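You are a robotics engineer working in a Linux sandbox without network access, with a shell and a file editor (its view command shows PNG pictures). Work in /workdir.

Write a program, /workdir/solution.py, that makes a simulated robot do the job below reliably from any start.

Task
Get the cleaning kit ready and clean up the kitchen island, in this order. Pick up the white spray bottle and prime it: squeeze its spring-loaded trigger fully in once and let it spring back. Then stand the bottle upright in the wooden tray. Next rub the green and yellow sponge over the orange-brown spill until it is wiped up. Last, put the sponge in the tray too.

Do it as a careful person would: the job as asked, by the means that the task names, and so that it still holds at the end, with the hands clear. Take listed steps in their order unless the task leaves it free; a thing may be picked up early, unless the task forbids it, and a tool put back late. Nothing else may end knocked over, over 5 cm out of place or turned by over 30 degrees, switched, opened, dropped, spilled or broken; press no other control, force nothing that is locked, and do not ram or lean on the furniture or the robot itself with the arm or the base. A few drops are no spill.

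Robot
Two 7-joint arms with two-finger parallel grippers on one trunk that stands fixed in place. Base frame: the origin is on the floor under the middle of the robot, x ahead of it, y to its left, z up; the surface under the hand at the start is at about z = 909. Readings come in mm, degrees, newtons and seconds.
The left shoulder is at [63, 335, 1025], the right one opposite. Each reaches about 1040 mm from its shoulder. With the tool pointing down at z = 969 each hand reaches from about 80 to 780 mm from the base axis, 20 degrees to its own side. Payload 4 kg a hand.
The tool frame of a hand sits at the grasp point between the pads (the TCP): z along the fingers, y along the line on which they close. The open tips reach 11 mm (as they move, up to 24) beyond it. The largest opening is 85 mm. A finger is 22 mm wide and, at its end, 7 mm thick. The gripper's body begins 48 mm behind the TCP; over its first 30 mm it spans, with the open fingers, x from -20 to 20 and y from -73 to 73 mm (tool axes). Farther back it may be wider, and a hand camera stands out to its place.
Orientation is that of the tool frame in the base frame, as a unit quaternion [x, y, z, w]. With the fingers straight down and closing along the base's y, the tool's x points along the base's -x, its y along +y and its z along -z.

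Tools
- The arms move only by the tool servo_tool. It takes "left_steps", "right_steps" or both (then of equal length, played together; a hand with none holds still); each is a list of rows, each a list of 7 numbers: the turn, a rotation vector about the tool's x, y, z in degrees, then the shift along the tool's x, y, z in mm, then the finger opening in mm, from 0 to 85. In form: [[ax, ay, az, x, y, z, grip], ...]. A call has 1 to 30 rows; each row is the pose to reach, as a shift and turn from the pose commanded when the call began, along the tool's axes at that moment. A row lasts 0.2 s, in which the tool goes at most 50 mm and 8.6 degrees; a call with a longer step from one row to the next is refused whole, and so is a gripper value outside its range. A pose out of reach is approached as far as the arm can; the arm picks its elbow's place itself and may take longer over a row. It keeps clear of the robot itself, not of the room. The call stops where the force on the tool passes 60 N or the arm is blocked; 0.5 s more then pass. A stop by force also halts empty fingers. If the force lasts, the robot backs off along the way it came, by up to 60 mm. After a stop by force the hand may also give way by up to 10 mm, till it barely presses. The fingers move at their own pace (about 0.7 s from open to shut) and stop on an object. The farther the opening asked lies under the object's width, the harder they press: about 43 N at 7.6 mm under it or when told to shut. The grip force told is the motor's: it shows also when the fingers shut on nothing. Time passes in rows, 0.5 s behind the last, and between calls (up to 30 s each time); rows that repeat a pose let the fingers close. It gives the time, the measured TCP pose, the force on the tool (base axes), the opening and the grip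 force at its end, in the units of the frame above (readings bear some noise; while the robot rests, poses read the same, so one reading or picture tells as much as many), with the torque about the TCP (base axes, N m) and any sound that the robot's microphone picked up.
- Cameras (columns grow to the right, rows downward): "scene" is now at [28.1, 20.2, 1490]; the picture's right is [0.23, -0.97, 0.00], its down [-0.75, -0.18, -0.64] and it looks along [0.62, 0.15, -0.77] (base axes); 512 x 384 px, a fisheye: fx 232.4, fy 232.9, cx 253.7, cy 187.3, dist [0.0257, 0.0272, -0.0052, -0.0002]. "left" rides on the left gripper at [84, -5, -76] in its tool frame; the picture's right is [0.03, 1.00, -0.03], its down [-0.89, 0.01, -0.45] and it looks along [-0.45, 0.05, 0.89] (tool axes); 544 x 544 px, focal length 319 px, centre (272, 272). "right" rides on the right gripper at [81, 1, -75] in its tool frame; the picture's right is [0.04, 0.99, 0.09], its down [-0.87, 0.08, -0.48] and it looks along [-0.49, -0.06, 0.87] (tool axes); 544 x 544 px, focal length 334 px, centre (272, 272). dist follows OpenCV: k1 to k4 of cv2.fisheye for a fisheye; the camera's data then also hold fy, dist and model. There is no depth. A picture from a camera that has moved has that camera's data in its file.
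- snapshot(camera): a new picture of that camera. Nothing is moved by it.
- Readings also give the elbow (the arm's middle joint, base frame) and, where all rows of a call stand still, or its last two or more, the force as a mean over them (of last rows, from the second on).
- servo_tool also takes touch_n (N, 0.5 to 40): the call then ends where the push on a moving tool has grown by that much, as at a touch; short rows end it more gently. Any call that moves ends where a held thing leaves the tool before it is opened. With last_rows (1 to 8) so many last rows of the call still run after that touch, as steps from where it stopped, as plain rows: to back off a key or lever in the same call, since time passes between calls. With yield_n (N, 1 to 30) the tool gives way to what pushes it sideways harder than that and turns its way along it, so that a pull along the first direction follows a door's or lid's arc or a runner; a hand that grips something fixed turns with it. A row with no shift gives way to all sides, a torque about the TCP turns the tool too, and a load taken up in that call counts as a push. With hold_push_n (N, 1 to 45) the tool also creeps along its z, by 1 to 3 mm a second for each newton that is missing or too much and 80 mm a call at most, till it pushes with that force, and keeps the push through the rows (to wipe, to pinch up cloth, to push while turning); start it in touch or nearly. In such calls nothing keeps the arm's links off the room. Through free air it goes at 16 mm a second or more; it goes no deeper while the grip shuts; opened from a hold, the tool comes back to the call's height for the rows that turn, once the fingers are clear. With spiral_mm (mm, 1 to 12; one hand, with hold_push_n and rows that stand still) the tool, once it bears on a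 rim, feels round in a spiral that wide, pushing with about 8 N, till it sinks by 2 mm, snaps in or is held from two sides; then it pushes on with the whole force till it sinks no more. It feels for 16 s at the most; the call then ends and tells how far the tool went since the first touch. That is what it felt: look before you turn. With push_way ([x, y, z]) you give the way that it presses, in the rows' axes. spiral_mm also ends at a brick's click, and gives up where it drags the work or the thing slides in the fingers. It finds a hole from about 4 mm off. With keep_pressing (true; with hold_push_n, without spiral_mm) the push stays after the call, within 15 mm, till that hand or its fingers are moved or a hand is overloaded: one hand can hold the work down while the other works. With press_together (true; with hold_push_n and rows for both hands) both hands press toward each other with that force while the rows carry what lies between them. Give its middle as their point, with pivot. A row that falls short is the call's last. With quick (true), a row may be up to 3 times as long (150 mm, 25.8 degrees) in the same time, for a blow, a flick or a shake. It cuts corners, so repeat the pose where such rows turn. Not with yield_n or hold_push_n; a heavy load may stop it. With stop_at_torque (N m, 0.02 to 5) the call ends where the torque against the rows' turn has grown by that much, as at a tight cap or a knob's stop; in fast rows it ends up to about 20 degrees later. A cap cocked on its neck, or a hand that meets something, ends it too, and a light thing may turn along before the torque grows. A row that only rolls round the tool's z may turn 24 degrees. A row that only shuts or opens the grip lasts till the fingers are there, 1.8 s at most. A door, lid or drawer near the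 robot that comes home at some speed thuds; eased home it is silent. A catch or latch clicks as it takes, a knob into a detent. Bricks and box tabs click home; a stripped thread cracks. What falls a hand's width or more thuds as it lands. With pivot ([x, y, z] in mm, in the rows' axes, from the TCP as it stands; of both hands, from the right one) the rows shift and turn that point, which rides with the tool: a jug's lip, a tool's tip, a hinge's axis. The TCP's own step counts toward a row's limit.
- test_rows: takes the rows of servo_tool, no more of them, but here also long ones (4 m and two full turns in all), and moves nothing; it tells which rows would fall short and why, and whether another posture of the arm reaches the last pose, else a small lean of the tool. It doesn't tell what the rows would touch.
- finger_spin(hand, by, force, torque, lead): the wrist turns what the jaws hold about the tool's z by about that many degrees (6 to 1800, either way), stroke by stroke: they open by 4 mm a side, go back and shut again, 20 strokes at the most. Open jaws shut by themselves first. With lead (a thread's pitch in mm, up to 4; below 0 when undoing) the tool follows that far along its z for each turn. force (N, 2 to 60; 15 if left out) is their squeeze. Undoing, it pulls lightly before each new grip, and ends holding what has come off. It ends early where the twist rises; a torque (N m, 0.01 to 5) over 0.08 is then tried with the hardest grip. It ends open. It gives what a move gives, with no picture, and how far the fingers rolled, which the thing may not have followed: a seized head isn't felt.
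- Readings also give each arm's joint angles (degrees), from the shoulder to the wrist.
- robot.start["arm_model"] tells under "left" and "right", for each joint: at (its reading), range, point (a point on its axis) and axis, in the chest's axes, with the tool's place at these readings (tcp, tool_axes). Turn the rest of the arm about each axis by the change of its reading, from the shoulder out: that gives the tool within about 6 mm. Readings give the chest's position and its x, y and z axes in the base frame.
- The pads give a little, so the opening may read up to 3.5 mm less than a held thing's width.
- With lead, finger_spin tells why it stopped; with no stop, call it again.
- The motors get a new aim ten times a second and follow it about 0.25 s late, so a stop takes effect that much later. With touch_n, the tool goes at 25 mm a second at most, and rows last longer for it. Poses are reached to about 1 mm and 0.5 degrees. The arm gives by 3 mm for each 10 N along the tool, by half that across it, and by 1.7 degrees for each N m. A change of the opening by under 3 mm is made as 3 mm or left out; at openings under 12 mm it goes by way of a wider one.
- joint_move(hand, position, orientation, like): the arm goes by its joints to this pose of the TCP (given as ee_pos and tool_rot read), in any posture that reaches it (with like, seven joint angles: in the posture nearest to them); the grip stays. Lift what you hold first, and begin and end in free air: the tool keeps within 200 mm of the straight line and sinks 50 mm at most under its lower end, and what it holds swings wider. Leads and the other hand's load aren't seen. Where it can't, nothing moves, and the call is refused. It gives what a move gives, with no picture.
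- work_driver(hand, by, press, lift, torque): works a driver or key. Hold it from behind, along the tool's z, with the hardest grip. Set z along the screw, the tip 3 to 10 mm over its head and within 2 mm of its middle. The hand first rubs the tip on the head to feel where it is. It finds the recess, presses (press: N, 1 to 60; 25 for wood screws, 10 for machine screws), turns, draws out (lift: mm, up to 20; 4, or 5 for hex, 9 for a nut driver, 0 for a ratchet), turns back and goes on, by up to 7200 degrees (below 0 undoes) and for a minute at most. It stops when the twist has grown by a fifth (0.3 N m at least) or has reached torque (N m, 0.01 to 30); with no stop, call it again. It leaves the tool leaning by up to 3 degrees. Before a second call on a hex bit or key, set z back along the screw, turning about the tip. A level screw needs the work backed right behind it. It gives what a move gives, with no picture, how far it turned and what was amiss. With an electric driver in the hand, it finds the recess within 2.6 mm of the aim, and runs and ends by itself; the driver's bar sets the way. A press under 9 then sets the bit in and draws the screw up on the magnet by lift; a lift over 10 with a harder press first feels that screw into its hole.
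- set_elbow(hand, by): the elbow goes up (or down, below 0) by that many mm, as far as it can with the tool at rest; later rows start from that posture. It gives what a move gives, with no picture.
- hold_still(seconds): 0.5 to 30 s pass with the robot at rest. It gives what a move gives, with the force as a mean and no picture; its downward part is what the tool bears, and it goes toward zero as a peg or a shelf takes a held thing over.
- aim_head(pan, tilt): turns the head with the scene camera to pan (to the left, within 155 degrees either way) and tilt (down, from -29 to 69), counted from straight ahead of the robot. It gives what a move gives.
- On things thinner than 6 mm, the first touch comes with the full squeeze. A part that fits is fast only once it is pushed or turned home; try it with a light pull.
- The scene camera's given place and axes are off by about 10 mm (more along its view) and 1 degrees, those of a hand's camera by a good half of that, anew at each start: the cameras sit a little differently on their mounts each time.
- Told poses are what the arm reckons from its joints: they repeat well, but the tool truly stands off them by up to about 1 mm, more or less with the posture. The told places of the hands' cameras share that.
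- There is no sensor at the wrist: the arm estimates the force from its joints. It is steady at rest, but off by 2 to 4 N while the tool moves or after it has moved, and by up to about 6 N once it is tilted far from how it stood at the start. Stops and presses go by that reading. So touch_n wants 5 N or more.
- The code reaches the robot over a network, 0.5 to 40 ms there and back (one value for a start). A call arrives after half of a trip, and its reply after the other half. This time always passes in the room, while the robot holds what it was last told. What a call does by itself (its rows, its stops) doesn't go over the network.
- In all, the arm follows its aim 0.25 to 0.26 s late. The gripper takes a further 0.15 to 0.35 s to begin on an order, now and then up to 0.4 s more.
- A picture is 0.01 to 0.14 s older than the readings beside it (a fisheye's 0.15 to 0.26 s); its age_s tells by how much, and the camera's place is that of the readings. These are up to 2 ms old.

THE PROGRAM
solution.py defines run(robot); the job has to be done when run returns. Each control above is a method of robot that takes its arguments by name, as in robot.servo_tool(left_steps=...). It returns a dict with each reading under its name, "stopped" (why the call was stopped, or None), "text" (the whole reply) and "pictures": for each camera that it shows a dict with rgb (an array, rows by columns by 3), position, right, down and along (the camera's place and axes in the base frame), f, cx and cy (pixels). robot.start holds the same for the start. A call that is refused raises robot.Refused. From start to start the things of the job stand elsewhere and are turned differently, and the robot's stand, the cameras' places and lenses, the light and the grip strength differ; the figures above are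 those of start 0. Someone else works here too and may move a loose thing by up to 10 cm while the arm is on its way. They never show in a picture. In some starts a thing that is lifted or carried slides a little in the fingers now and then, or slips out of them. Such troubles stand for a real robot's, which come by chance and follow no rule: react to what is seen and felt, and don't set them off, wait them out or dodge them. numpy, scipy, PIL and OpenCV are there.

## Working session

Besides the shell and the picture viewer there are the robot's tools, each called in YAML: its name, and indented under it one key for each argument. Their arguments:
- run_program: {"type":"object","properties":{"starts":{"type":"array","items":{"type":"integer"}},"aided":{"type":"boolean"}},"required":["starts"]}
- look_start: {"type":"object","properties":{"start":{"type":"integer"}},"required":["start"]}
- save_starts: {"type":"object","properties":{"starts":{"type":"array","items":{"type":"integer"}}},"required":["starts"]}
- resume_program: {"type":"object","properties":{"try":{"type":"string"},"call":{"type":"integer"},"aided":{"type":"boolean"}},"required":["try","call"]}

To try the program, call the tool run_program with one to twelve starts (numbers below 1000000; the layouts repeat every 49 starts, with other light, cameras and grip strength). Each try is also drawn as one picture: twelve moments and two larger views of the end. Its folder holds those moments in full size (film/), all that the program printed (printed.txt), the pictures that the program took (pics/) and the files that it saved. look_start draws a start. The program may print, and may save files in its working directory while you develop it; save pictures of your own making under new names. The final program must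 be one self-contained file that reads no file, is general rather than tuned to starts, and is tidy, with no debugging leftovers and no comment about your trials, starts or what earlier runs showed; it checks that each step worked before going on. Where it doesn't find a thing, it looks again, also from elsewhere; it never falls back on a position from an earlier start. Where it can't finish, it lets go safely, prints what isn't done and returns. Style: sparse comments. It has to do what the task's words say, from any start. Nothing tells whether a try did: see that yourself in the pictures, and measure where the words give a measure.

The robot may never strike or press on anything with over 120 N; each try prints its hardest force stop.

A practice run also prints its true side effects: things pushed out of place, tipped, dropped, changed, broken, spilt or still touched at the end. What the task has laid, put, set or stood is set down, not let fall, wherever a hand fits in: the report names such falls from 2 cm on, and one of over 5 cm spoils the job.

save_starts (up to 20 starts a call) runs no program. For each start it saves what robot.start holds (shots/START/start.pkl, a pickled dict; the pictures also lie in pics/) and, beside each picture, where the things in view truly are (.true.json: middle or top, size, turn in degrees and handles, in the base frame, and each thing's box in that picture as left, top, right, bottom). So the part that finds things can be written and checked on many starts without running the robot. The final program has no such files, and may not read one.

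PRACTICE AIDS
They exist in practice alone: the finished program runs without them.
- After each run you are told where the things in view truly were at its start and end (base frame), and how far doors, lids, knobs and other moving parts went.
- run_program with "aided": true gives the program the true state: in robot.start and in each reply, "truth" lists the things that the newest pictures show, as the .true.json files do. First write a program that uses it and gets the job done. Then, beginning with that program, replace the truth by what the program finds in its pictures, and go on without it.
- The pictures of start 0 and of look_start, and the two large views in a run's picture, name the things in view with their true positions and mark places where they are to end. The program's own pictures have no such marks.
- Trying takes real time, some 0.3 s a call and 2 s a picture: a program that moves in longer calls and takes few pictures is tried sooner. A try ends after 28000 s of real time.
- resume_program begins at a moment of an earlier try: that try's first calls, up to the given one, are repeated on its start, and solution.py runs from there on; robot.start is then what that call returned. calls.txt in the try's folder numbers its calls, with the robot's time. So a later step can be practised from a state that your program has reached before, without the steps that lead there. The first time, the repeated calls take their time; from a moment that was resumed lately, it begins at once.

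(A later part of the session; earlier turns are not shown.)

run_program:
  starts: [212,213,214,215,216,217,218,219,220,221,222,223]

```text
start 212: the program ran to its end; ended at 224 s after 107 calls; force stops 0; side effects: none; picture: runs/026_start212/film.png
truly, at the start (base frame, mm): spray bottle middle [673.0, 248.0, 1052.0], turned 132.0 degrees; spray bottle trigger middle [698.0, 221.0, 1142.0], turned to -0.0 degrees (shut 0.0, open 20.0); sponge middle [500.0, 22.0, 933.0]
truly, at the end (base frame, mm): spray bottle middle [757.0, 720.0, 1060.0], turned -161.0 degrees; spray bottle trigger middle [792.0, 732.0, 1151.0], turned to -0.0 degrees (shut 0.0, open 20.0); serving tray top [825.0, 653.0, 926.0], turned -53.0 degrees; sponge middle [861.0, 586.0, 942.0]
truly, parts that move: spray bottle trigger turns from 0 (shut) to 20 (open) degrees: -0 at the start, -0 to 20 on the way, -0 at the end; far island unit drawer slides from 0 (shut) to 475 (open) mm: 0 at the start, 0 to 0 on the way, 0 at the end; middle island unit drawer slides from 0 (shut) to 475 (open) mm: 0 at the start, 0 to 0 on the way, 0 at the end; near island unit drawer slides from 0 (shut) to 475 (open) mm: 0 at the start, 0 to 0 on the way, 0 at the end
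All done.

start 213: the program ran to its end; ended at 229 s after 104 calls; force stops 0; side effects: none; picture: runs/026_start213/film.png
truly, at the start (base frame, mm): spray bottle middle [863.0, -146.0, 1040.0], turned 41.0 degrees; spray bottle trigger middle [836.0, -171.0, 1130.0], turned to -0.0 degrees (shut 0.0, open 20.0); serving tray top [499.0, 440.0, 914.0], turned 137.0 degrees; sponge middle [604.0, -101.0, 921.0]; wooden tray middle [499.0, 440.0, 931.0], turned 137.0 degrees; middle island unit drawer middle [449.0, 32.0, 782.0], slid to 0.0 (shut 0.0, open 475.0)
truly, at the end (base frame, mm): spray bottle middle [389.0, 494.0, 1049.0], turned 76.0 degrees; spray bottle trigger middle [380.0, 458.0, 1140.0], turned to -0.0 degrees (shut 0.0, open 20.0); serving tray top [499.0, 440.0, 914.0], turned 137.0 degrees; sponge middle [568.0, 351.0, 931.0]
truly, parts that move: spray bottle trigger turns from 0 (shut) to 20 (open) degrees: -0 at the start, -0 to 20 on the way, -0 at the end; middle island unit drawer slides from 0 (shut) to 475 (open) mm: 0 at the start, 0 to 0 on the way, 0 at the end; near island unit drawer slides from 0 (shut) to 475 (open) mm: 0 at the start, 0 to 0 on the way, 0 at the end; far island unit drawer slides from 0 (shut) to 475 (open) mm: 0 at the start, 0 to 0 on the way, 0 at the end
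All done.

start 214: the program ran to its end; ended at 243 s after 108 calls; force stops 0; side effects: none; picture: runs/026_start214/film.png
truly, at the start (base frame, mm): spray bottle middle [532.0, -99.0, 1045.0], turned -27.0 degrees; spray bottle trigger middle [499.0, -82.0, 1135.0], turned to -0.0 degrees (shut 0.0, open 20.0); serving tray top [709.0, 408.0, 920.0], turned -30.0 degrees; sponge middle [385.0, 130.0, 926.0]; wooden tray middle [709.0, 408.0, 937.0], turned -30.0 degrees
truly, at the end (base frame, mm): spray bottle middle [811.0, 398.0, 1055.0], turned -32.0 degrees; spray bottle trigger middle [780.0, 418.0, 1145.0], turned to -0.0 degrees (shut 0.0, open 20.0); serving tray top [709.0, 408.0, 920.0], turned -30.0 degrees; sponge middle [645.0, 465.0, 936.0]
truly, parts that move: spray bottle trigger turns from 0 (shut) to 20 (open) degrees: -0 at the start, -0 to 20 on the way, -0 at the end; middle island unit drawer slides from 0 (shut) to 475 (open) mm: 0 at the start, 0 to 0 on the way, 0 at the end; near island unit drawer slides from 0 (shut) to 475 (open) mm: 0 at the start, 0 to 0 on the way, 0 at the end; far island unit drawer slides from 0 (shut) to 475 (open) mm: 0 at the start, 0 to 0 on the way, 0 at the end
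All done.

start 215: the program ran to its end; ended at 242 s after 116 calls; force stops 0; side effects: none; picture: runs/026_start215/film.png
truly, at the start (base frame, mm): spray bottle middle [574.0, -130.0, 1040.0], turned -96.0 degrees; spray bottle trigger middle [579.0, -93.0, 1130.0], turned to -0.0 degrees (shut 0.0, open 20.0); sponge middle [458.0, -67.0, 922.0]
truly, at the end (base frame, mm): spray bottle middle [905.0, 301.0, 1050.0], turned -1.0 degrees; spray bottle trigger middle [868.0, 302.0, 1140.0], turned to -0.0 degrees (shut 0.0, open 20.0); serving tray top [844.0, 374.0, 915.0], turned -31.0 degrees; sponge middle [806.0, 438.0, 931.0]
truly, parts that move: spray bottle trigger turns from 0 (shut) to 20 (open) degrees: -0 at the start, -0 to 20 on the way, -0 at the end; middle island unit drawer slides from 0 (shut) to 475 (open) mm: 0 at the start, 0 to 0 on the way, 0 at the end; near island unit drawer slides from 0 (shut) to 475 (open) mm: 0 at the start, 0 to 0 on the way, 0 at the end; far island unit drawer slides from 0 (shut) to 475 (open) mm: 0 at the start, 0 to 0 on the way, 0 at the end
All done.

start 216: the program ran to its end; ended at 226 s after 103 calls; force stops 0; side effects: none; picture: runs/026_start216/film.png
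truly, at the start (base frame, mm): spray bottle middle [710.0, 131.0, 1052.0], turned 179.0 degrees; serving tray top [564.0, 641.0, 926.0], turned 91.0 degrees; sponge middle [605.0, -66.0, 933.0]
truly, at the end (base frame, mm): spray bottle middle [551.0, 756.0, 1061.0], turned 166.0 degrees; spray bottle trigger middle [586.0, 747.0, 1152.0], turned to -0.0 degrees (shut 0.0, open 20.0); serving tray top [564.0, 641.0, 926.0], turned 91.0 degrees; sponge middle [586.0, 577.0, 943.0]
truly, parts that move: far island unit drawer slides from 0 (shut) to 475 (open) mm: 0 at the start, 0 to 0 on the way, 0 at the end; middle island unit drawer slides from 0 (shut) to 475 (open) mm: 0 at the start, 0 to 0 on the way, 0 at the end; spray bottle trigger turns from 0 (shut) to 20 (open) degrees: -0 at the start, -0 to 20 on the way, -0 at the end; near island unit drawer slides from 0 (shut) to 475 (open) mm: 0 at the start, 0 to 0 on the way, 0 at the end
All done.

start 217: the program ran to its end; ended at 234 s after 108 calls; force stops 0; side effects: none; picture: runs/026_start217/film.png
truly, at the start (base frame, mm): spray bottle middle [973.0, -6.0, 1042.0], turned 137.0 degrees; sponge middle [837.0, 135.0, 923.0]
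truly, at the end (base frame, mm): spray bottle middle [745.0, 693.0, 1050.0], turned -162.0 degrees; spray bottle trigger middle [780.0, 705.0, 1141.0], turned to -0.0 degrees (shut 0.0, open 20.0); serving tray top [689.0, 612.0, 916.0], turned 61.0 degrees; sponge middle [687.0, 538.0, 932.0]
truly, parts that move: spray bottle trigger turns from 0 (shut) to 20 (open) degrees: -0 at the start, -0 to 20 on the way, -0 at the end; middle island unit drawer slides from 0 (shut) to 475 (open) mm: 0 at the start, 0 to 0 on the way, 0 at the end; near island unit drawer slides from 0 (shut) to 475 (open) mm: 0 at the start, 0 to 0 on the way, 0 at the end; far island unit drawer slides from 0 (shut) to 475 (open) mm: 0 at the start, 0 to 0 on the way, 0 at the end
All done.

start 218: the program ran to its end; ended at 237 s after 108 calls; force stops 0; side effects: none; picture: runs/026_start218/film.png
truly, at the start (base frame, mm): spray bottle middle [743.0, 139.0, 1048.0], turned 33.0 degrees; spray bottle trigger middle [712.0, 119.0, 1138.0], turned to -0.0 degrees (shut 0.0, open 20.0); serving tray top [736.0, 546.0, 922.0], turned -70.0 degrees; sponge middle [744.0, -133.0, 929.0]
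truly, at the end (base frame, mm): spray bottle middle [677.0, 625.0, 1057.0], turned -32.0 degrees; serving tray top [736.0, 546.0, 922.0], turned -70.0 degrees; sponge middle [817.0, 442.0, 938.0]
truly, parts that move: spray bottle trigger turns from 0 (shut) to 20 (open) degrees: -0 at the start, -0 to 20 on the way, -0 at the end; far island unit drawer slides from 0 (shut) to 475 (open) mm: 0 at the start, 0 to 0 on the way, 0 at the end; middle island unit drawer slides from 0 (shut) to 475 (open) mm: 0 at the start, 0 to 0 on the way, 0 at the end; near island unit drawer slides from 0 (shut) to 475 (open) mm: 0 at the start, 0 to 0 on the way, 0 at the end
All done.

start 219: the program ran to its end; ended at 244 s after 118 calls; force stops 0; side effects: none; picture: runs/026_start219/film.png
truly, at the start (base frame, mm): spray bottle middle [681.0, 12.0, 1054.0], turned 162.0 degrees; serving tray top [732.0, 487.0, 927.0], turned -158.0 degrees; sponge middle [497.0, 27.0, 935.0]
truly, at the end (base frame, mm): spray bottle middle [815.0, 563.0, 1062.0], turned -164.0 degrees; serving tray top [732.0, 487.0, 927.0], turned -158.0 degrees; sponge middle [682.0, 447.0, 943.0]
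truly, parts that move: middle island unit drawer slides from 0 (shut) to 475 (open) mm: 0 at the start, 0 to 0 on the way, 0 at the end; spray bottle trigger turns from 0 (shut) to 20 (open) degrees: -0 at the start, -0 to 20 on the way, -0 at the end; near island unit drawer slides from 0 (shut) to 475 (open) mm: 0 at the start, 0 to 0 on the way, 0 at the end; far island unit drawer slides from 0 (shut) to 475 (open) mm: 0 at the start, 0 to 0 on the way, 0 at the end
All done.

start 220: the program ran to its end; ended at 262 s after 124 calls; force stops 0; side effects: none; picture: runs/026_start220/film.png
truly, at the start (base frame, mm): spray bottle middle [854.0, 183.0, 1041.0], turned 101.0 degrees; serving tray top [603.0, 339.0, 915.0], turned -82.0 degrees; sponge middle [599.0, -102.0, 922.0]; wooden tray middle [603.0, 339.0, 931.0], turned -82.0 degrees
truly, at the end (base frame, mm): spray bottle middle [571.0, 443.0, 1050.0], turned 136.0 degrees; serving tray top [603.0, 339.0, 915.0], turned -82.0 degrees; sponge middle [601.0, 230.0, 931.0]
truly, parts that move: far island unit drawer slides from 0 (shut) to 475 (open) mm: 0 at the start, 0 to 0 on the way, 0 at the end; middle island unit drawer slides from 0 (shut) to 475 (open) mm: 0 at the start, 0 to 0 on the way, 0 at the end; spray bottle trigger turns from 0 (shut) to 20 (open) degrees: -0 at the start, -0 to 20 on the way, -0 at the end; near island unit drawer slides from 0 (shut) to 475 (open) mm: 0 at the start, 0 to 0 on the way, 0 at the end
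All done.

start 221: the program ran to its end; ended at 238 s after 115 calls; force stops 0; side effects: none; picture: runs/026_start221/film.png
truly, at the start (base frame, mm): spray bottle middle [808.0, 72.0, 1036.0], turned 102.0 degrees; serving tray top [665.0, 433.0, 910.0], turned -89.0 degrees; sponge middle [474.0, 30.0, 917.0]; wooden tray middle [665.0, 433.0, 925.0], turned -89.0 degrees
truly, at the end (base frame, mm): spray bottle middle [681.0, 525.0, 1045.0], turned 135.0 degrees; serving tray top [665.0, 433.0, 910.0], turned -89.0 degrees; sponge middle [683.0, 328.0, 926.0]
truly, parts that move: far island unit drawer slides from 0 (shut) to 475 (open) mm: 0 at the start, 0 to 0 on the way, 0 at the end; middle island unit drawer slides from 0 (shut) to 475 (open) mm: 0 at the start, 0 to 0 on the way, 0 at the end; spray bottle trigger turns from 0 (shut) to 20 (open) degrees: -0 at the start, -0 to 20 on the way, -0 at the end; near island unit drawer slides from 0 (shut) to 475 (open) mm: 0 at the start, 0 to 0 on the way, 0 at the end
Setback: no place to stand the bottle
All done.

start 222: the program ran to its end; ended at 246 s after 112 calls; force stops 0; side effects: none; picture: runs/026_start222/film.png
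truly, at the start (base frame, mm): spray bottle middle [645.0, -104.0, 1041.0], turned -34.0 degrees; spray bottle trigger middle [615.0, -83.0, 1131.0], turned to -0.0 degrees (shut 0.0, open 20.0); serving tray top [612.0, 463.0, 915.0], turned -36.0 degrees; sponge middle [427.0, -4.0, 922.0]
truly, at the end (base frame, mm): spray bottle middle [732.0, 446.0, 1050.0], turned -31.0 degrees; serving tray top [612.0, 463.0, 915.0], turned -36.0 degrees; sponge middle [577.0, 532.0, 931.0]
truly, parts that move: spray bottle trigger turns from 0 (shut) to 20 (open) degrees: -0 at the start, -0 to 20 on the way, -0 at the end; middle island unit drawer slides from 0 (shut) to 475 (open) mm: 0 at the start, 0 to 0 on the way, 0 at the end; far island unit drawer slides from 0 (shut) to 475 (open) mm: 0 at the start, 0 to 0 on the way, 0 at the end
All done.

start 223: the program ran to its end; ended at 210 s after 100 calls; force stops 0; side effects: none; picture: runs/026_start223/film.png
truly, at the start (base frame, mm): spray bottle middle [589.0, 14.0, 1042.0], turned 56.0 degrees; spray bottle trigger middle [568.0, -17.0, 1132.0], turned to -0.0 degrees (shut 0.0, open 20.0); serving tray top [499.0, 415.0, 916.0], turned 177.0 degrees; sponge middle [438.0, 62.0, 923.0]; wooden tray middle [499.0, 415.0, 931.0], turned 177.0 degrees
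truly, at the end (base frame, mm): spray bottle middle [577.0, 344.0, 1050.0], turned 48.0 degrees; spray bottle trigger middle [552.0, 317.0, 1141.0], turned to -0.0 degrees (shut 0.0, open 20.0); serving tray top [499.0, 415.0, 916.0], turned 177.0 degrees; sponge middle [395.0, 386.0, 932.0]
truly, parts that move: spray bottle trigger turns from 0 (shut) to 20 (open) degrees: -0 at the start, -0 to 20 on the way, -0 at the end; far island unit drawer slides from 0 (shut) to 475 (open) mm: 0 at the start, 0 to 0 on the way, 0 at the end; middle island unit drawer slides from 0 (shut) to 475 (open) mm: 0 at the start, 0 to 0 on the way, 0 at the end; near island unit drawer slides from 0 (shut) to 475 (open) mm: 0 at the start, 0 to 0 on the way, 0 at the end
Setback: the bottle has slipped
All done.
```

```bash
cd /workdir; python3 dev/spillsheet.py 026; for s in 221 223; do echo; echo $s; awk '{printf "%s:%s:%s ", $1,$2,$4}' runs/026_start$s/calls.txt; echo; ls runs/026_start$s/pics | grep png | tr '\n' ' '; done
```

```text
runs/026_start212 087_right.json 112_left.json 24
runs/026_start213 085_right.json 109_left.json 16
runs/026_start214 091_right.json 116_left.json 22
runs/026_start215 089_right.json 124_left.json 36
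runs/026_start216 088_right.json 112_left.json 13
runs/026_start217 094_right.json 119_left.json 15
runs/026_start218 090_right.json 115_left.json 11
runs/026_start219 092_right.json 130_left.json 12
runs/026_start220 114_right.json 134_right.json 20
runs/026_start221 096_right.json 122_left.json 13
runs/026_start222 093_right.json 119_left.json 14
runs/026_start223 085_right.json 107_right.json 14

221
1:1.1:servo_tool 2:2.2:servo_tool 3:11.4:joint_move 4:19.2:joint_move 5:23.6:joint_move 6:28.2:joint_move 7:29.2:aim_head 8:29.2:snapshot 9:33.6:joint_move 10:35.1:servo_tool 11:35.1:snapshot 12:36.6:servo_tool 13:36.6:snapshot 14:38.1:servo_tool 15:38.1:snapshot 16:38.6:snapshot 17:40.7:aim_head 18:40.7:snapshot 19:44.5:joint_move 20:47.8:joint_move 21:51.1:joint_move 22:53.0:servo_tool 23:53.0:snapshot 24:54.5:servo_tool 25:54.5:snapshot 26:55.9:servo_tool 27:55.9:snapshot 28:56.3:snapshot 29:60.7:joint_move 30:64.0:joint_move 31:67.3:joint_move 32:68.5:joint_move 33:71.8:joint_move 34:75.0:joint_move 35:75.0:snapshot 36:77.1:servo_tool 37:77.1:snapshot 38:78.8:servo_tool 39:80.8:servo_tool 40:82.3:servo_tool 41:83.7:servo_tool 42:85.3:servo_tool 43:86.8:servo_tool 44:90.7:joint_move 45:94.7:joint_move 46:94.7:snapshot 47:98.0:servo_tool 48:98.1:snapshot 49:100.4:servo_tool 50:100.4:snapshot 51:102.4:servo_tool 52:103.7:servo_tool 53:106.4:servo_tool 54:106.4:snapshot 55:108.7:servo_tool 56:108.7:snapshot 57:111.2:servo_tool 58:115.3:joint_move 59:118.5:joint_move 60:119.3:servo_tool 61:124.7:servo_tool 62:125.7:aim_head 63:125.7:snapshot 64:130.7:servo_tool 65:132.6:servo_tool 66:135.3:servo_tool 67:137.6:joint_move 68:137.6:snapshot 69:142.1:joint_move 70:145.3:joint_move 71:148.6:joint_move 72:152.7:joint_move 73:152.8:snapshot 74:154.9:joint_move 75:154.9:snapshot 76:160.6:joint_move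 77:163.6:joint_move 78:166.3:joint_move 79:169.4:joint_move 80:169.4:snapshot 81:171.1:servo_tool 82:171.1:snapshot 83:172.3:servo_tool 84:174.0:servo_tool 85:175.3:servo_tool 86:179.9:joint_move 87:181.2:servo_tool 88:182.3:servo_tool 89:188.8:servo_tool 90:195.3:servo_tool 91:197.2:servo_tool 92:198.5:servo_tool 93:199.2:servo_tool 94:201.7:joint_move 95:201.7:snapshot 96:204.7:joint_move 97:205.7:aim_head 98:205.7:snapshot 99:211.8:servo_tool 100:213.3:servo_tool 101:215.2:servo_tool 102:216.3:servo_tool 103:218.9:joint_move 104:218.9:snapshot 105:222.9:joint_move 106:226.1:joint_move 107:230.1:joint_move 108:230.1:snapshot 109:234.2:joint_move 110:237.3:joint_move 111:238.3:aim_head 112:238.3:snapshot 
000_left.png 000_right.png 000_scene.png 011_scene.png 015_left.png 017_left.png 019_left.png 020_left.png 023_scene.png 030_right.png 032_right.png 034_right.png 035_right.png 048_left.png 050_left.png 062_right.png 064_right.png 067_right.png 072_right.png 074_right.png 083_scene.png 089_left.png 096_right.png 098_right.png 104_left.png 106_left.png 122_left.png 126_scene.png 133_left.png 137_right.png 142_scene.png 
223
1:0.9:servo_tool 2:2.2:servo_tool 3:10.8:joint_move 4:18.4:joint_move 5:23.0:joint_move 6:27.5:joint_move 7:28.6:aim_head 8:28.6:snapshot 9:33.1:joint_move 10:34.8:servo_tool 11:34.9:snapshot 12:36.4:servo_tool 13:36.4:snapshot 14:37.7:servo_tool 15:37.8:snapshot 16:38.2:snapshot 17:40.4:aim_head 18:40.4:snapshot 19:44.3:joint_move 20:51.2:joint_move 21:52.9:servo_tool 22:52.9:snapshot 23:54.5:servo_tool 24:54.5:snapshot 25:56.1:servo_tool 26:56.1:snapshot 27:56.6:snapshot 28:58.9:joint_move 29:62.4:joint_move 30:65.9:joint_move 31:68.9:joint_move 32:68.9:snapshot 33:71.0:servo_tool 34:71.0:snapshot 35:72.8:servo_tool 36:74.8:servo_tool 37:76.9:servo_tool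 38:79.8:servo_tool 39:83.2:joint_move 40:86.3:joint_move 41:89.8:joint_move 42:89.8:snapshot 43:92.8:servo_tool 44:92.8:snapshot 45:95.2:servo_tool 46:95.2:snapshot 47:97.2:servo_tool 48:98.5:servo_tool 49:101.2:servo_tool 50:101.2:snapshot 51:103.4:servo_tool 52:103.4:snapshot 53:105.9:servo_tool 54:109.5:joint_move 55:112.7:joint_move 56:116.0:joint_move 57:117.2:servo_tool 58:121.4:servo_tool 59:122.3:servo_tool 60:126.7:servo_tool 61:129.4:servo_tool 62:132.4:servo_tool 63:134.0:joint_move 64:134.0:snapshot 65:139.2:joint_move 66:139.2:snapshot 67:141.2:joint_move 68:141.2:snapshot 69:148.1:joint_move 70:148.1:snapshot 71:150.1:servo_tool 72:150.1:snapshot 73:151.3:servo_tool 74:153.2:servo_tool 75:154.5:servo_tool 76:156.9:joint_move 77:158.2:servo_tool 78:159.3:servo_tool 79:165.8:servo_tool 80:171.8:servo_tool 81:173.1:servo_tool 82:173.8:servo_tool 83:176.1:joint_move 84:176.1:snapshot 85:178.0:joint_move 86:181.0:joint_move 87:182.0:aim_head 88:182.0:snapshot 89:188.1:servo_tool 90:189.6:servo_tool 91:191.5:servo_tool 92:192.8:servo_tool 93:195.9:joint_move 94:195.9:snapshot 95:200.3:joint_move 96:200.4:snapshot 97:204.8:joint_move 98:208.7:joint_move 99:209.7:aim_head 100:209.7:snapshot 
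000_left.png 000_right.png 000_scene.png 011_scene.png 015_left.png 017_left.png 019_left.png 020_left.png 023_scene.png 028_right.png 030_right.png 032_right.png 033_right.png 041_right.png 043_right.png 054_left.png 056_left.png 059_left.png 064_left.png 066_left.png 082_right.png 085_right.png 087_right.png 090_right.png 092_right.png 107_right.png 111_scene.png 118_right.png 120_right.png 125_scene.png 
```

View /workdir/dev/spill_026.png

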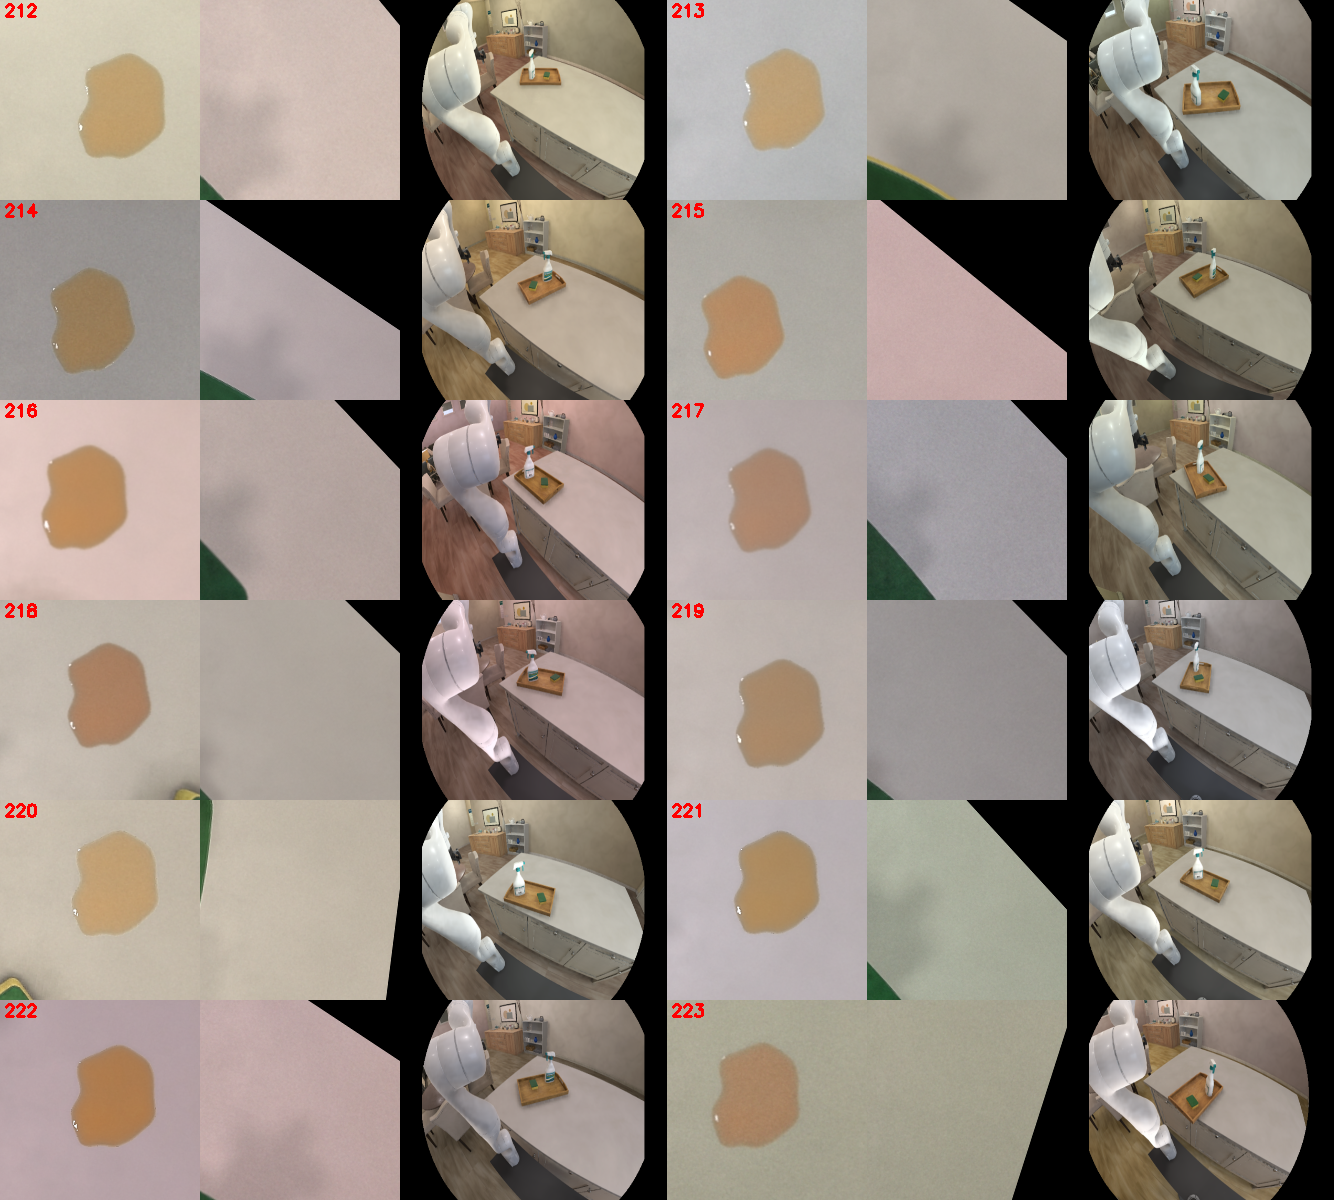

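View /workdir/runs/026_start221/film.png

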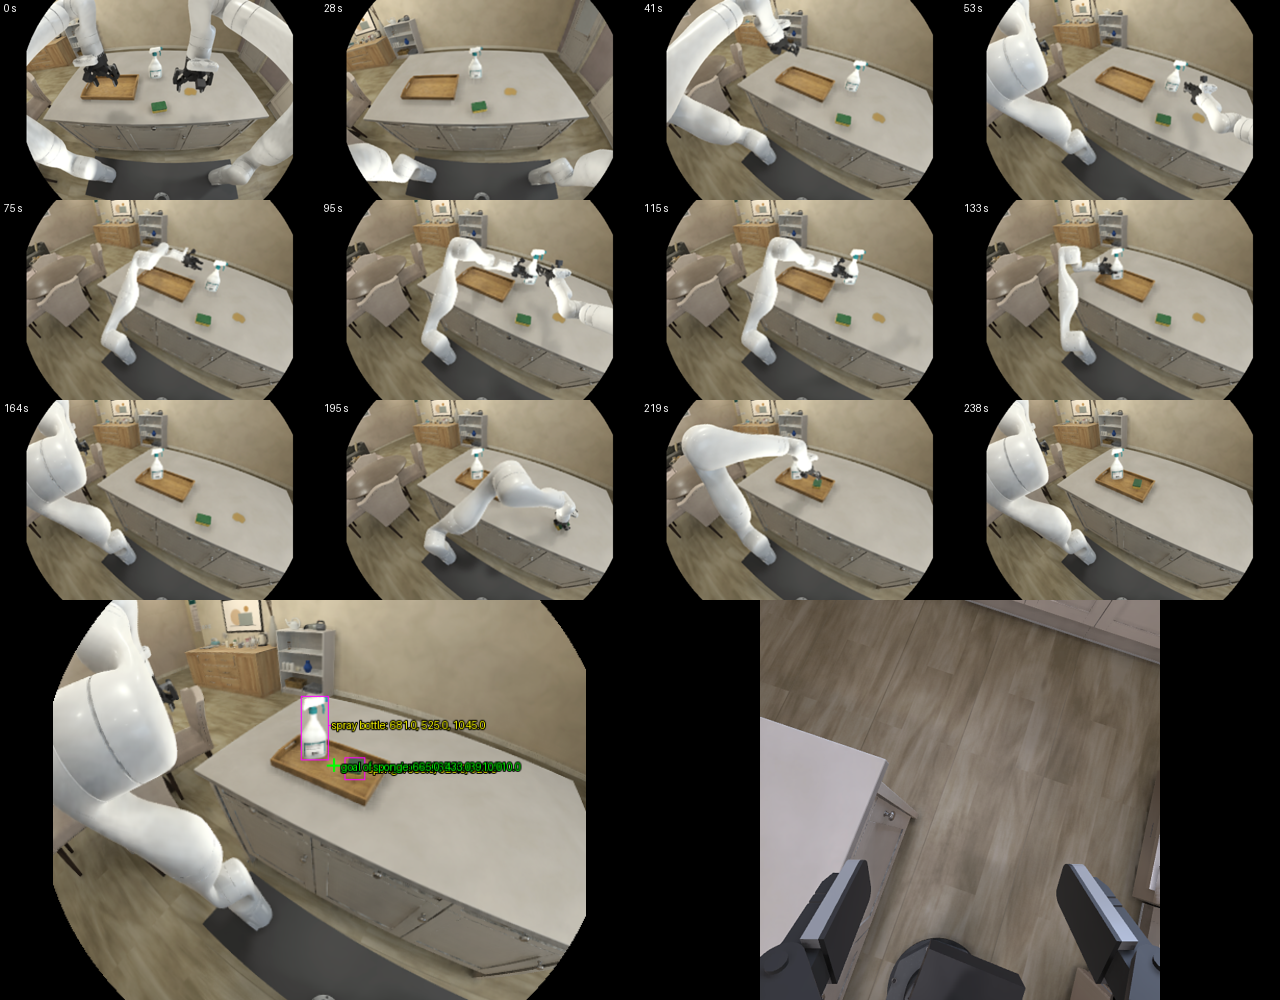

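View /workdir/runs/026_start223/film.png

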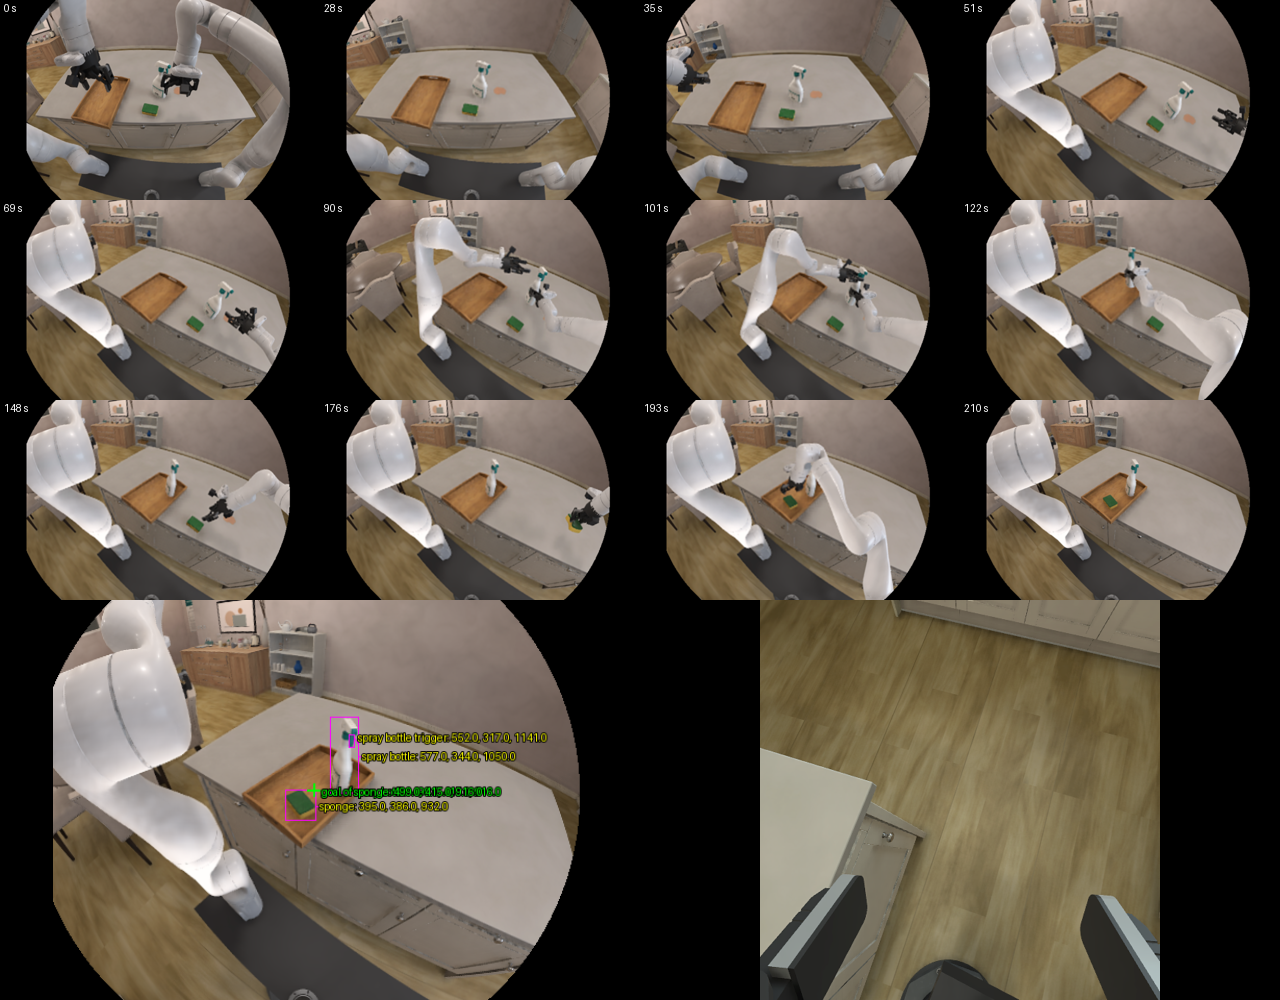

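```bash
cd /workdir; cat src/e_world.py src/f_rig.py
```

```text
# ---------------------------------------------------------------- what is where, and where the arms may go

def box_distance(points, low, high):
    over = np.maximum(np.subtract(low, points), points - np.array(high))
    return norm(np.maximum(over, 0)) + np.minimum(over.max(-1), 0)


BOTTLE_BOXES = (((-53, -29, 0), (53, 29, 120)), ((-44, -25, 120), (44, 25, 150)), ((-30, -20, 150), (30, 20, 178)),
                ((-16, -16, 178), (16, 16, 240)), ((-58, -12, 226), (41, 12, 270)), ((-45, -7, 201), (-31, 7, 250)))
WRIST_BALLS = [(0, 0, z, 56) for z in (-310, -265, -220, -178)] + [(56, y, -158, 32) for y in (-25, 25)]
PALM_BALLS = [(0, 0, -130, 44), (0, 0, -100, 42), (84, 0, -90, 32), (60, 0, -115, 25)]
LOAD_BALLS = {"bottle": np.array([(-25, 0, 32, 34), (25, 0, 32, 34), (-25, 0, 85, 34), (25, 0, 85, 34),
                                  (0, 0, 145, 36), (-15, 0, 205, 32), (-35, 0, 250, 28), (20, 0, 245, 26)]),
              "sponge": np.array([(-22, 0, 15, 36), (22, 0, 15, 36)])}
BOTTLE_MASS, MOST_MOMENT = 0.8, 34.0


@dataclass
class World:
    arms: dict
    joints: dict
    openings: dict
    level: float
    worktop: Outline = None
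    tray: Patch = None
    bottle: np.ndarray = None
    sponge: np.ndarray = None
    spill: np.ndarray = None
    holder: str = None
    held: str = None
    grasp: np.ndarray = None  # the holder's tool pose in the held thing's frame
    shunned: tuple = ()  # sides and postures that the robot couldn't get to

    def posed(self, side, q, **changes):
        return replace(self, joints={**self.joints, side: q}, **changes)

    def balls(self, side, q, loaded=True):
        """Spheres that cover the arm; the first eight are the fingers."""
        T, points, _ = self.arms[side].forward(q)
        y, tip = self.openings[side] / 2, tip_reach(self.openings[side])
        finger = ((y + 3, tip - 10, 14), (y + 7, tip - 30, 17), (y + 12, tip - 54, 24), (40, -72, 28))
        local = np.array([(0, s * y, z, r) for y, z, r in finger for s in (1, -1)] + PALM_BALLS + WRIST_BALLS, float)
        if loaded and self.holder == side:
            load = LOAD_BALLS[self.held]
            local = np.vstack([local, np.column_stack([apply(inv(self.grasp), load[:, :3]), load[:, 3]])])
        hand = np.einsum("nij,sj->nsi", T[:, :3, :3], local[:, :3]) + T[:, None, :3, 3]
        share = np.linspace(0, 1, 7)[None, 1:, None]
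        links = [points[:, a, None] * (1 - share) + points[:, a + 2, None] * share for a in (1, 3)]
        return np.concatenate([hand] + links, 1), np.r_[local[:, 3], np.full(12, 62.0)]

    def clearance(self, side, q, near=None):
        """Least gap round the arm in each posture. The fingers may close in on the thing named by `near`."""
        centres, radii = self.balls(side, q, loaded=near is None)
        gaps = {"worktop": centres[..., 2] - self.level + 4,
                "trunk": 3 * box_distance(centres, (-60, -70, 0), (70, 70, 1600)) - 2 * radii}
        others, sizes = self.balls(OTHER[side], self.joints[OTHER[side]], loaded=False)
        gaps["arm"] = (norm(centres[:, :, None] - others) - sizes).min(-1)
        if self.tray is not None:
            out, up = self.tray.outside(centres), centres[..., 2] - self.level
            at_end = abs(apply(inv(self.tray.T), centres)[..., 0]) > self.tray.size[0] / 2 - 20 - radii
            over = up - np.where(at_end, TRAY_TOP, TRAY_WALL + 6)
            gaps["tray"] = np.hypot(np.maximum(abs(out + 7) - 9, 0), np.maximum(over, 0))
        if self.bottle is not None:
            local = apply(inv(self.bottle), centres)
            gaps["bottle"] = np.min([box_distance(local, *box) for box in BOTTLE_BOXES], 0)
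        if self.sponge is not None:
            gaps["sponge"] = box_distance(apply(inv(self.sponge), centres), SPONGE * (-0.5, -0.5, 0),
                                          SPONGE * (0.5, 0.5, 1))
        if self.holder == side:
            gaps.pop(self.held, None)
        if near in gaps:
            gaps[near][:, :10] = np.inf
        return (np.min(list(gaps.values()), 0) - radii).min(1)

    def overload(self, side, q):
        """By how much (N m) the shoulder would be overtaxed: far out it can't hold the full bottle up."""
        return self.arms[side].moment(q, BOTTLE_MASS * (self.holder == side and self.held == "bottle")) - MOST_MOMENT

    def strain(self, side, q):
        """How awkward postures are: near joint limits, stretched, heavily loaded, or with the wrist straight."""
        q = np.atleast_2d(q)
        return (np.maximum(35 - self.arms[side].slack(q), 0) * 3 + np.maximum(25 - abs(q[:, 5]), 0) * 3
                + np.maximum(self.overload(side, q) + 2, 0) * 20 + abs(q[:, [2, 4, 6]]) @ [0.4, 0.1, 0.1])

    def untried(self, side, q):
        return np.all([abs(q - bad).max(1) > 15 for which, bad in self.shunned if which == side], 0)

    def options(self, side, goals, near=None, gap=0.0, swivels=(0,)):
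        """Free postures for the goal poses, the index of each one's goal, and its strain."""
        q, index = self.arms[side].postures(np.array(goals), swivels)
        if len(q):
            free = np.concatenate([self.clearance(side, q[k:k + 500], near) for k in range(0, len(q), 500)]) > gap
            free &= (self.overload(side, q) < 0) & self.untried(side, q)
            q, index = q[free], index[free]
        return q, index, self.strain(side, q)

    def rehearse(self, side, q, poses, near=None, gap=0.0):
        """The posture after straight moves through the poses, or None where the arm can't follow."""
        arm, path = self.arms[side], [np.atleast_2d(q)]
        for goal in through(poses, 35, 7):
            q, reached = arm.follow(path[-1], goal, 2)
            if not reached[0] or arm.slack(q)[0] < 5 or q[0, 3] < 14 or abs(q - path[-1]).max() > 30:
                return None
            path.append(q)
        path = np.vstack(path[1:])
        bearable = near is not None or self.overload(side, path).max() < 0.3
        return q[0] if bearable and self.untried(side, q) and self.clearance(side, path, near).min() > gap else None

    def route(self, side, goal, scattered=0):
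        """Postures that lead to `goal` by straight, collision-free joint moves."""
        arm, start = self.arms[side], self.joints[side]
        raised = [np.r_[q[0], q[1] - lean, q[2], q[3] - fold, q[4:]] for q in (start, goal, (start + goal) / 2)
                  for lean, fold in ((10, 0), (22, 0), (20, -15), (15, 20), (38, 0), (40, -25), (30, 35))]
        tall = [np.r_[a[0], -12, 0, 65, b[4:]] for a in (start, goal) for b in (start, goal)]
        around = [q + jolt for jolt in np.random.default_rng(0).normal(0, 14, (scattered, 7)) for q in (start, goal)]
        nodes = np.vstack([start, goal, np.clip(raised + tall + around, arm.low + 8, arm.high - 8)])
        room = self.clearance(side, nodes)
        keep = (room > 25) & (abs(nodes[:, 5]) > 12) & self.untried(side, nodes) | (np.arange(len(nodes)) < 2)
        nodes, room = nodes[keep], room[keep]

        def free(a, b):
            far = abs(nodes[b] - nodes[a]).max()
            share = np.linspace(0, 1, int(far / 2.5) + 3)
            wanted = np.minimum(np.minimum(room[a] + 0.5 * far * share, room[b] + 0.5 * far * (1 - share)) - 3, 22)
            return np.all(self.clearance(side, nodes[a] + np.outer(share, nodes[b] - nodes[a])) > wanted)

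        cost = abs(nodes[:, None] - nodes).max(-1) + 25
        cost[0, 1] += 0 if self.untried(side, goal[None]) else 1000
        queue, settled = [(0.0, 0.0, [0])], set()
        while queue:
            _, spent, way = queue.pop(queue.index(min(queue)))
            last = way[-1]
            if last in settled or (len(way) > 1 and not free(way[-2], last)):
                continue
            if last == 1:
                return nodes[way]
            settled.add(last)
            queue += [(spent + cost[last, k] + cost[k, 1] * (k != 1), spent + cost[last, k], way + [k])
                      for k in range(len(nodes)) if k not in settled]
        return None if scattered else self.route(side, goal, 25)

    def bare_spots(self, radius, ignore):
        """Places on the open worktop with that much room round them."""
        spots = self.worktop.grid(45, self.level, radius + 50)
        room = self.tray.outside(spots)
        for name, outline in (("bottle", LOAD_BALLS["bottle"]), ("sponge", LOAD_BALLS["sponge"])):
            if name != ignore and getattr(self, name) is not None:
                points = apply(getattr(self, name), outline[:, :3])
                room = np.minimum(room, norm((spots[:, None] - points)[..., :2]).min(1) - 36)
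        if self.spill is not None and len(self.spill):
            room = np.minimum(room, norm((spots[:, None] - self.spill[::10])[..., :2]).min(1))
        return spots[(room > radius) & (norm(spots[:, :2]) < 1000)]

    def tray_spots(self, margin):
        spots = self.tray.grid(18)
        spots[:, 2] = self.level + TRAY_FLOOR
        return spots[self.tray.outside(spots) < -margin]

    def ground(self, point):
        in_tray = self.tray is not None and self.tray.outside(point) < -10
        return self.level + TRAY_FLOOR * in_tray


# ---------------------------------------------------------------- moving the robot

class Trouble(Exception):
    """A step didn't work out; the job looks again and goes on from what it finds."""


class NoWay(Trouble):
    """The robot didn't take the way that was asked of it."""


class Rig:
    PARKED = np.array([-70.0, -10, 0, 80, 0, 75, 0])

    def __init__(self, robot):
        self.robot, self.state = robot, {}
        start = robot.start
        arms = {side: Arm(side, start["arm_model"][side], np.array(start["chest position"])) for side in SIDES}
        self.world = World(arms, {}, {}, NOMINAL_LEVEL)
        self.take_in(start)
        self.grip = {side: 85.0 for side in SIDES}
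        self.mount = {side: inv(self.tool(side)) @ View(start["pictures"][side]).T for side in SIDES}

    def take_in(self, reply):
        self.state.update(reply)
        world = self.world
        for side in SIDES:
            world.joints[side] = np.array(self.state[side + "_joint angles"], float)
            world.openings[side] = float(self.state[side + "_grip_width"])
        if world.holder:
            setattr(world, world.held, self.tool(world.holder) @ inv(world.grasp))
        return reply

    def call(self, control, **arguments):
        try:
            reply = self.take_in(getattr(self.robot, control)(**arguments))
        except self.robot.Refused as refusal:
            dev_log("refused", self.world.joints[arguments.get("hand", "left")], np.array(arguments.get("like", []))) #DEV
            raise NoWay(f"{control} was refused: {refusal}") from None
        dev_call(self, control, arguments, reply)  #DEV
        return reply

    def tool(self, side):
        return pose(self.state[side + "_ee_pos"], Rotation.from_quat(self.state[side + "_tool_rot"]).as_matrix())

    def load(self, side):
        return -self.state[side + "_contact_force"][2]

    def play(self, side, poses, grips=None, **settings):
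        """One servo row for each pose; gives the reason if the call was stopped."""
        grips = [self.grip[side]] * len(poses) if grips is None else grips
        self.grip[side] = float(grips[-1])
        for k in range(0, len(poses), 30):
            steps = inv(poses[k - 1] if k else self.tool(side)) @ np.array(poses[k:k + 30])
            rows = [[*map(float, [*rotvec(S[:3, :3]), *S[:3, 3], g])] for S, g in zip(steps, grips[k:])]
            reply = self.call("servo_tool", **{side + "_steps": rows}, **settings)
            if reply["stopped"]:
                return reply["stopped"]
        return None

    def glide(self, side, *goals, step=30.0):
        begin = self.world.joints[side]
        for path in (goals, goals[-1:]):
            stopped = self.play(side, through([self.tool(side), *path], step, min(step / 4.5, 7)))
            if stopped or not alike(self.tool(side), goals[-1], 20, 6):
                break
            if alike(self.tool(side), goals[-1], 5, 3):
                return
        if not stopped:
            self.world.shunned += ((side, begin),)
        raise Trouble(f"the {side} hand fell short: {stopped or 'out of reach'}")

    def jaws(self, side, opening):
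        self.play(side, [self.tool(side)] * 2, [opening] * 2)
        return self.world.openings[side]

    def swing(self, side, q, goal=None, cuts=4):
        """A straight move of the joints, cut into pieces where it bows too far or is refused."""
        postures = np.linspace(self.world.joints[side], q, 15)
        poses = self.world.arms[side].forward(postures)[0]
        way, end = poses[:, :3, 3], poses[-1] if goal is None else goal
        bow, sink = norm(way - np.linspace(way[0], way[-1], 15)).max(), way[[0, -1], 2].min() - way[:, 2].min()
        if not cuts or (bow < 160 and sink < 35):
            try:
                reply = self.call("joint_move", hand=side, position=end[:3, 3].tolist(), like=list(map(float, q)),
                                  orientation=Rotation.from_matrix(end[:3, :3]).as_quat().tolist())
            except NoWay:
                if not cuts or abs(q - postures[0]).max() < 25:
                    raise
            else:
                if reply["stopped"]:
                    raise Trouble(f"the {side} arm was stopped: {reply['stopped']}")
                if abs(self.world.joints[side] - q).max() > 60:
                    raise NoWay(f"the {side} arm took another posture")
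                return
        # With the wrist straight a pose doesn't settle the posture, so the cut keeps away from there.
        cut = max(range(3, 12), key=lambda k: min(abs(postures[k, 5]), 20) - abs(k - 7))
        self.swing(side, postures[cut], None, cuts - 1)
        self.swing(side, q, goal, cuts - 1)

    def travel(self, side, q, goal=None, detours=2):
        if goal is None and abs(q - self.world.joints[side]).max() < 6:
            return
        way, via = self.world.route(side, q), q
        try:
            if way is None:
                raise Trouble(f"no free way for the {side} arm")
            for k, via in enumerate(way[1:], 2):
                self.swing(side, via, goal if k == len(way) else None)
        except Trouble as trouble:
            self.world.shunned += ((side, via),)
            if not detours or not isinstance(trouble, NoWay):
                raise
            self.travel(side, q, goal, detours - 1)

    def park(self, side):
        self.travel(side, self.PARKED)
```

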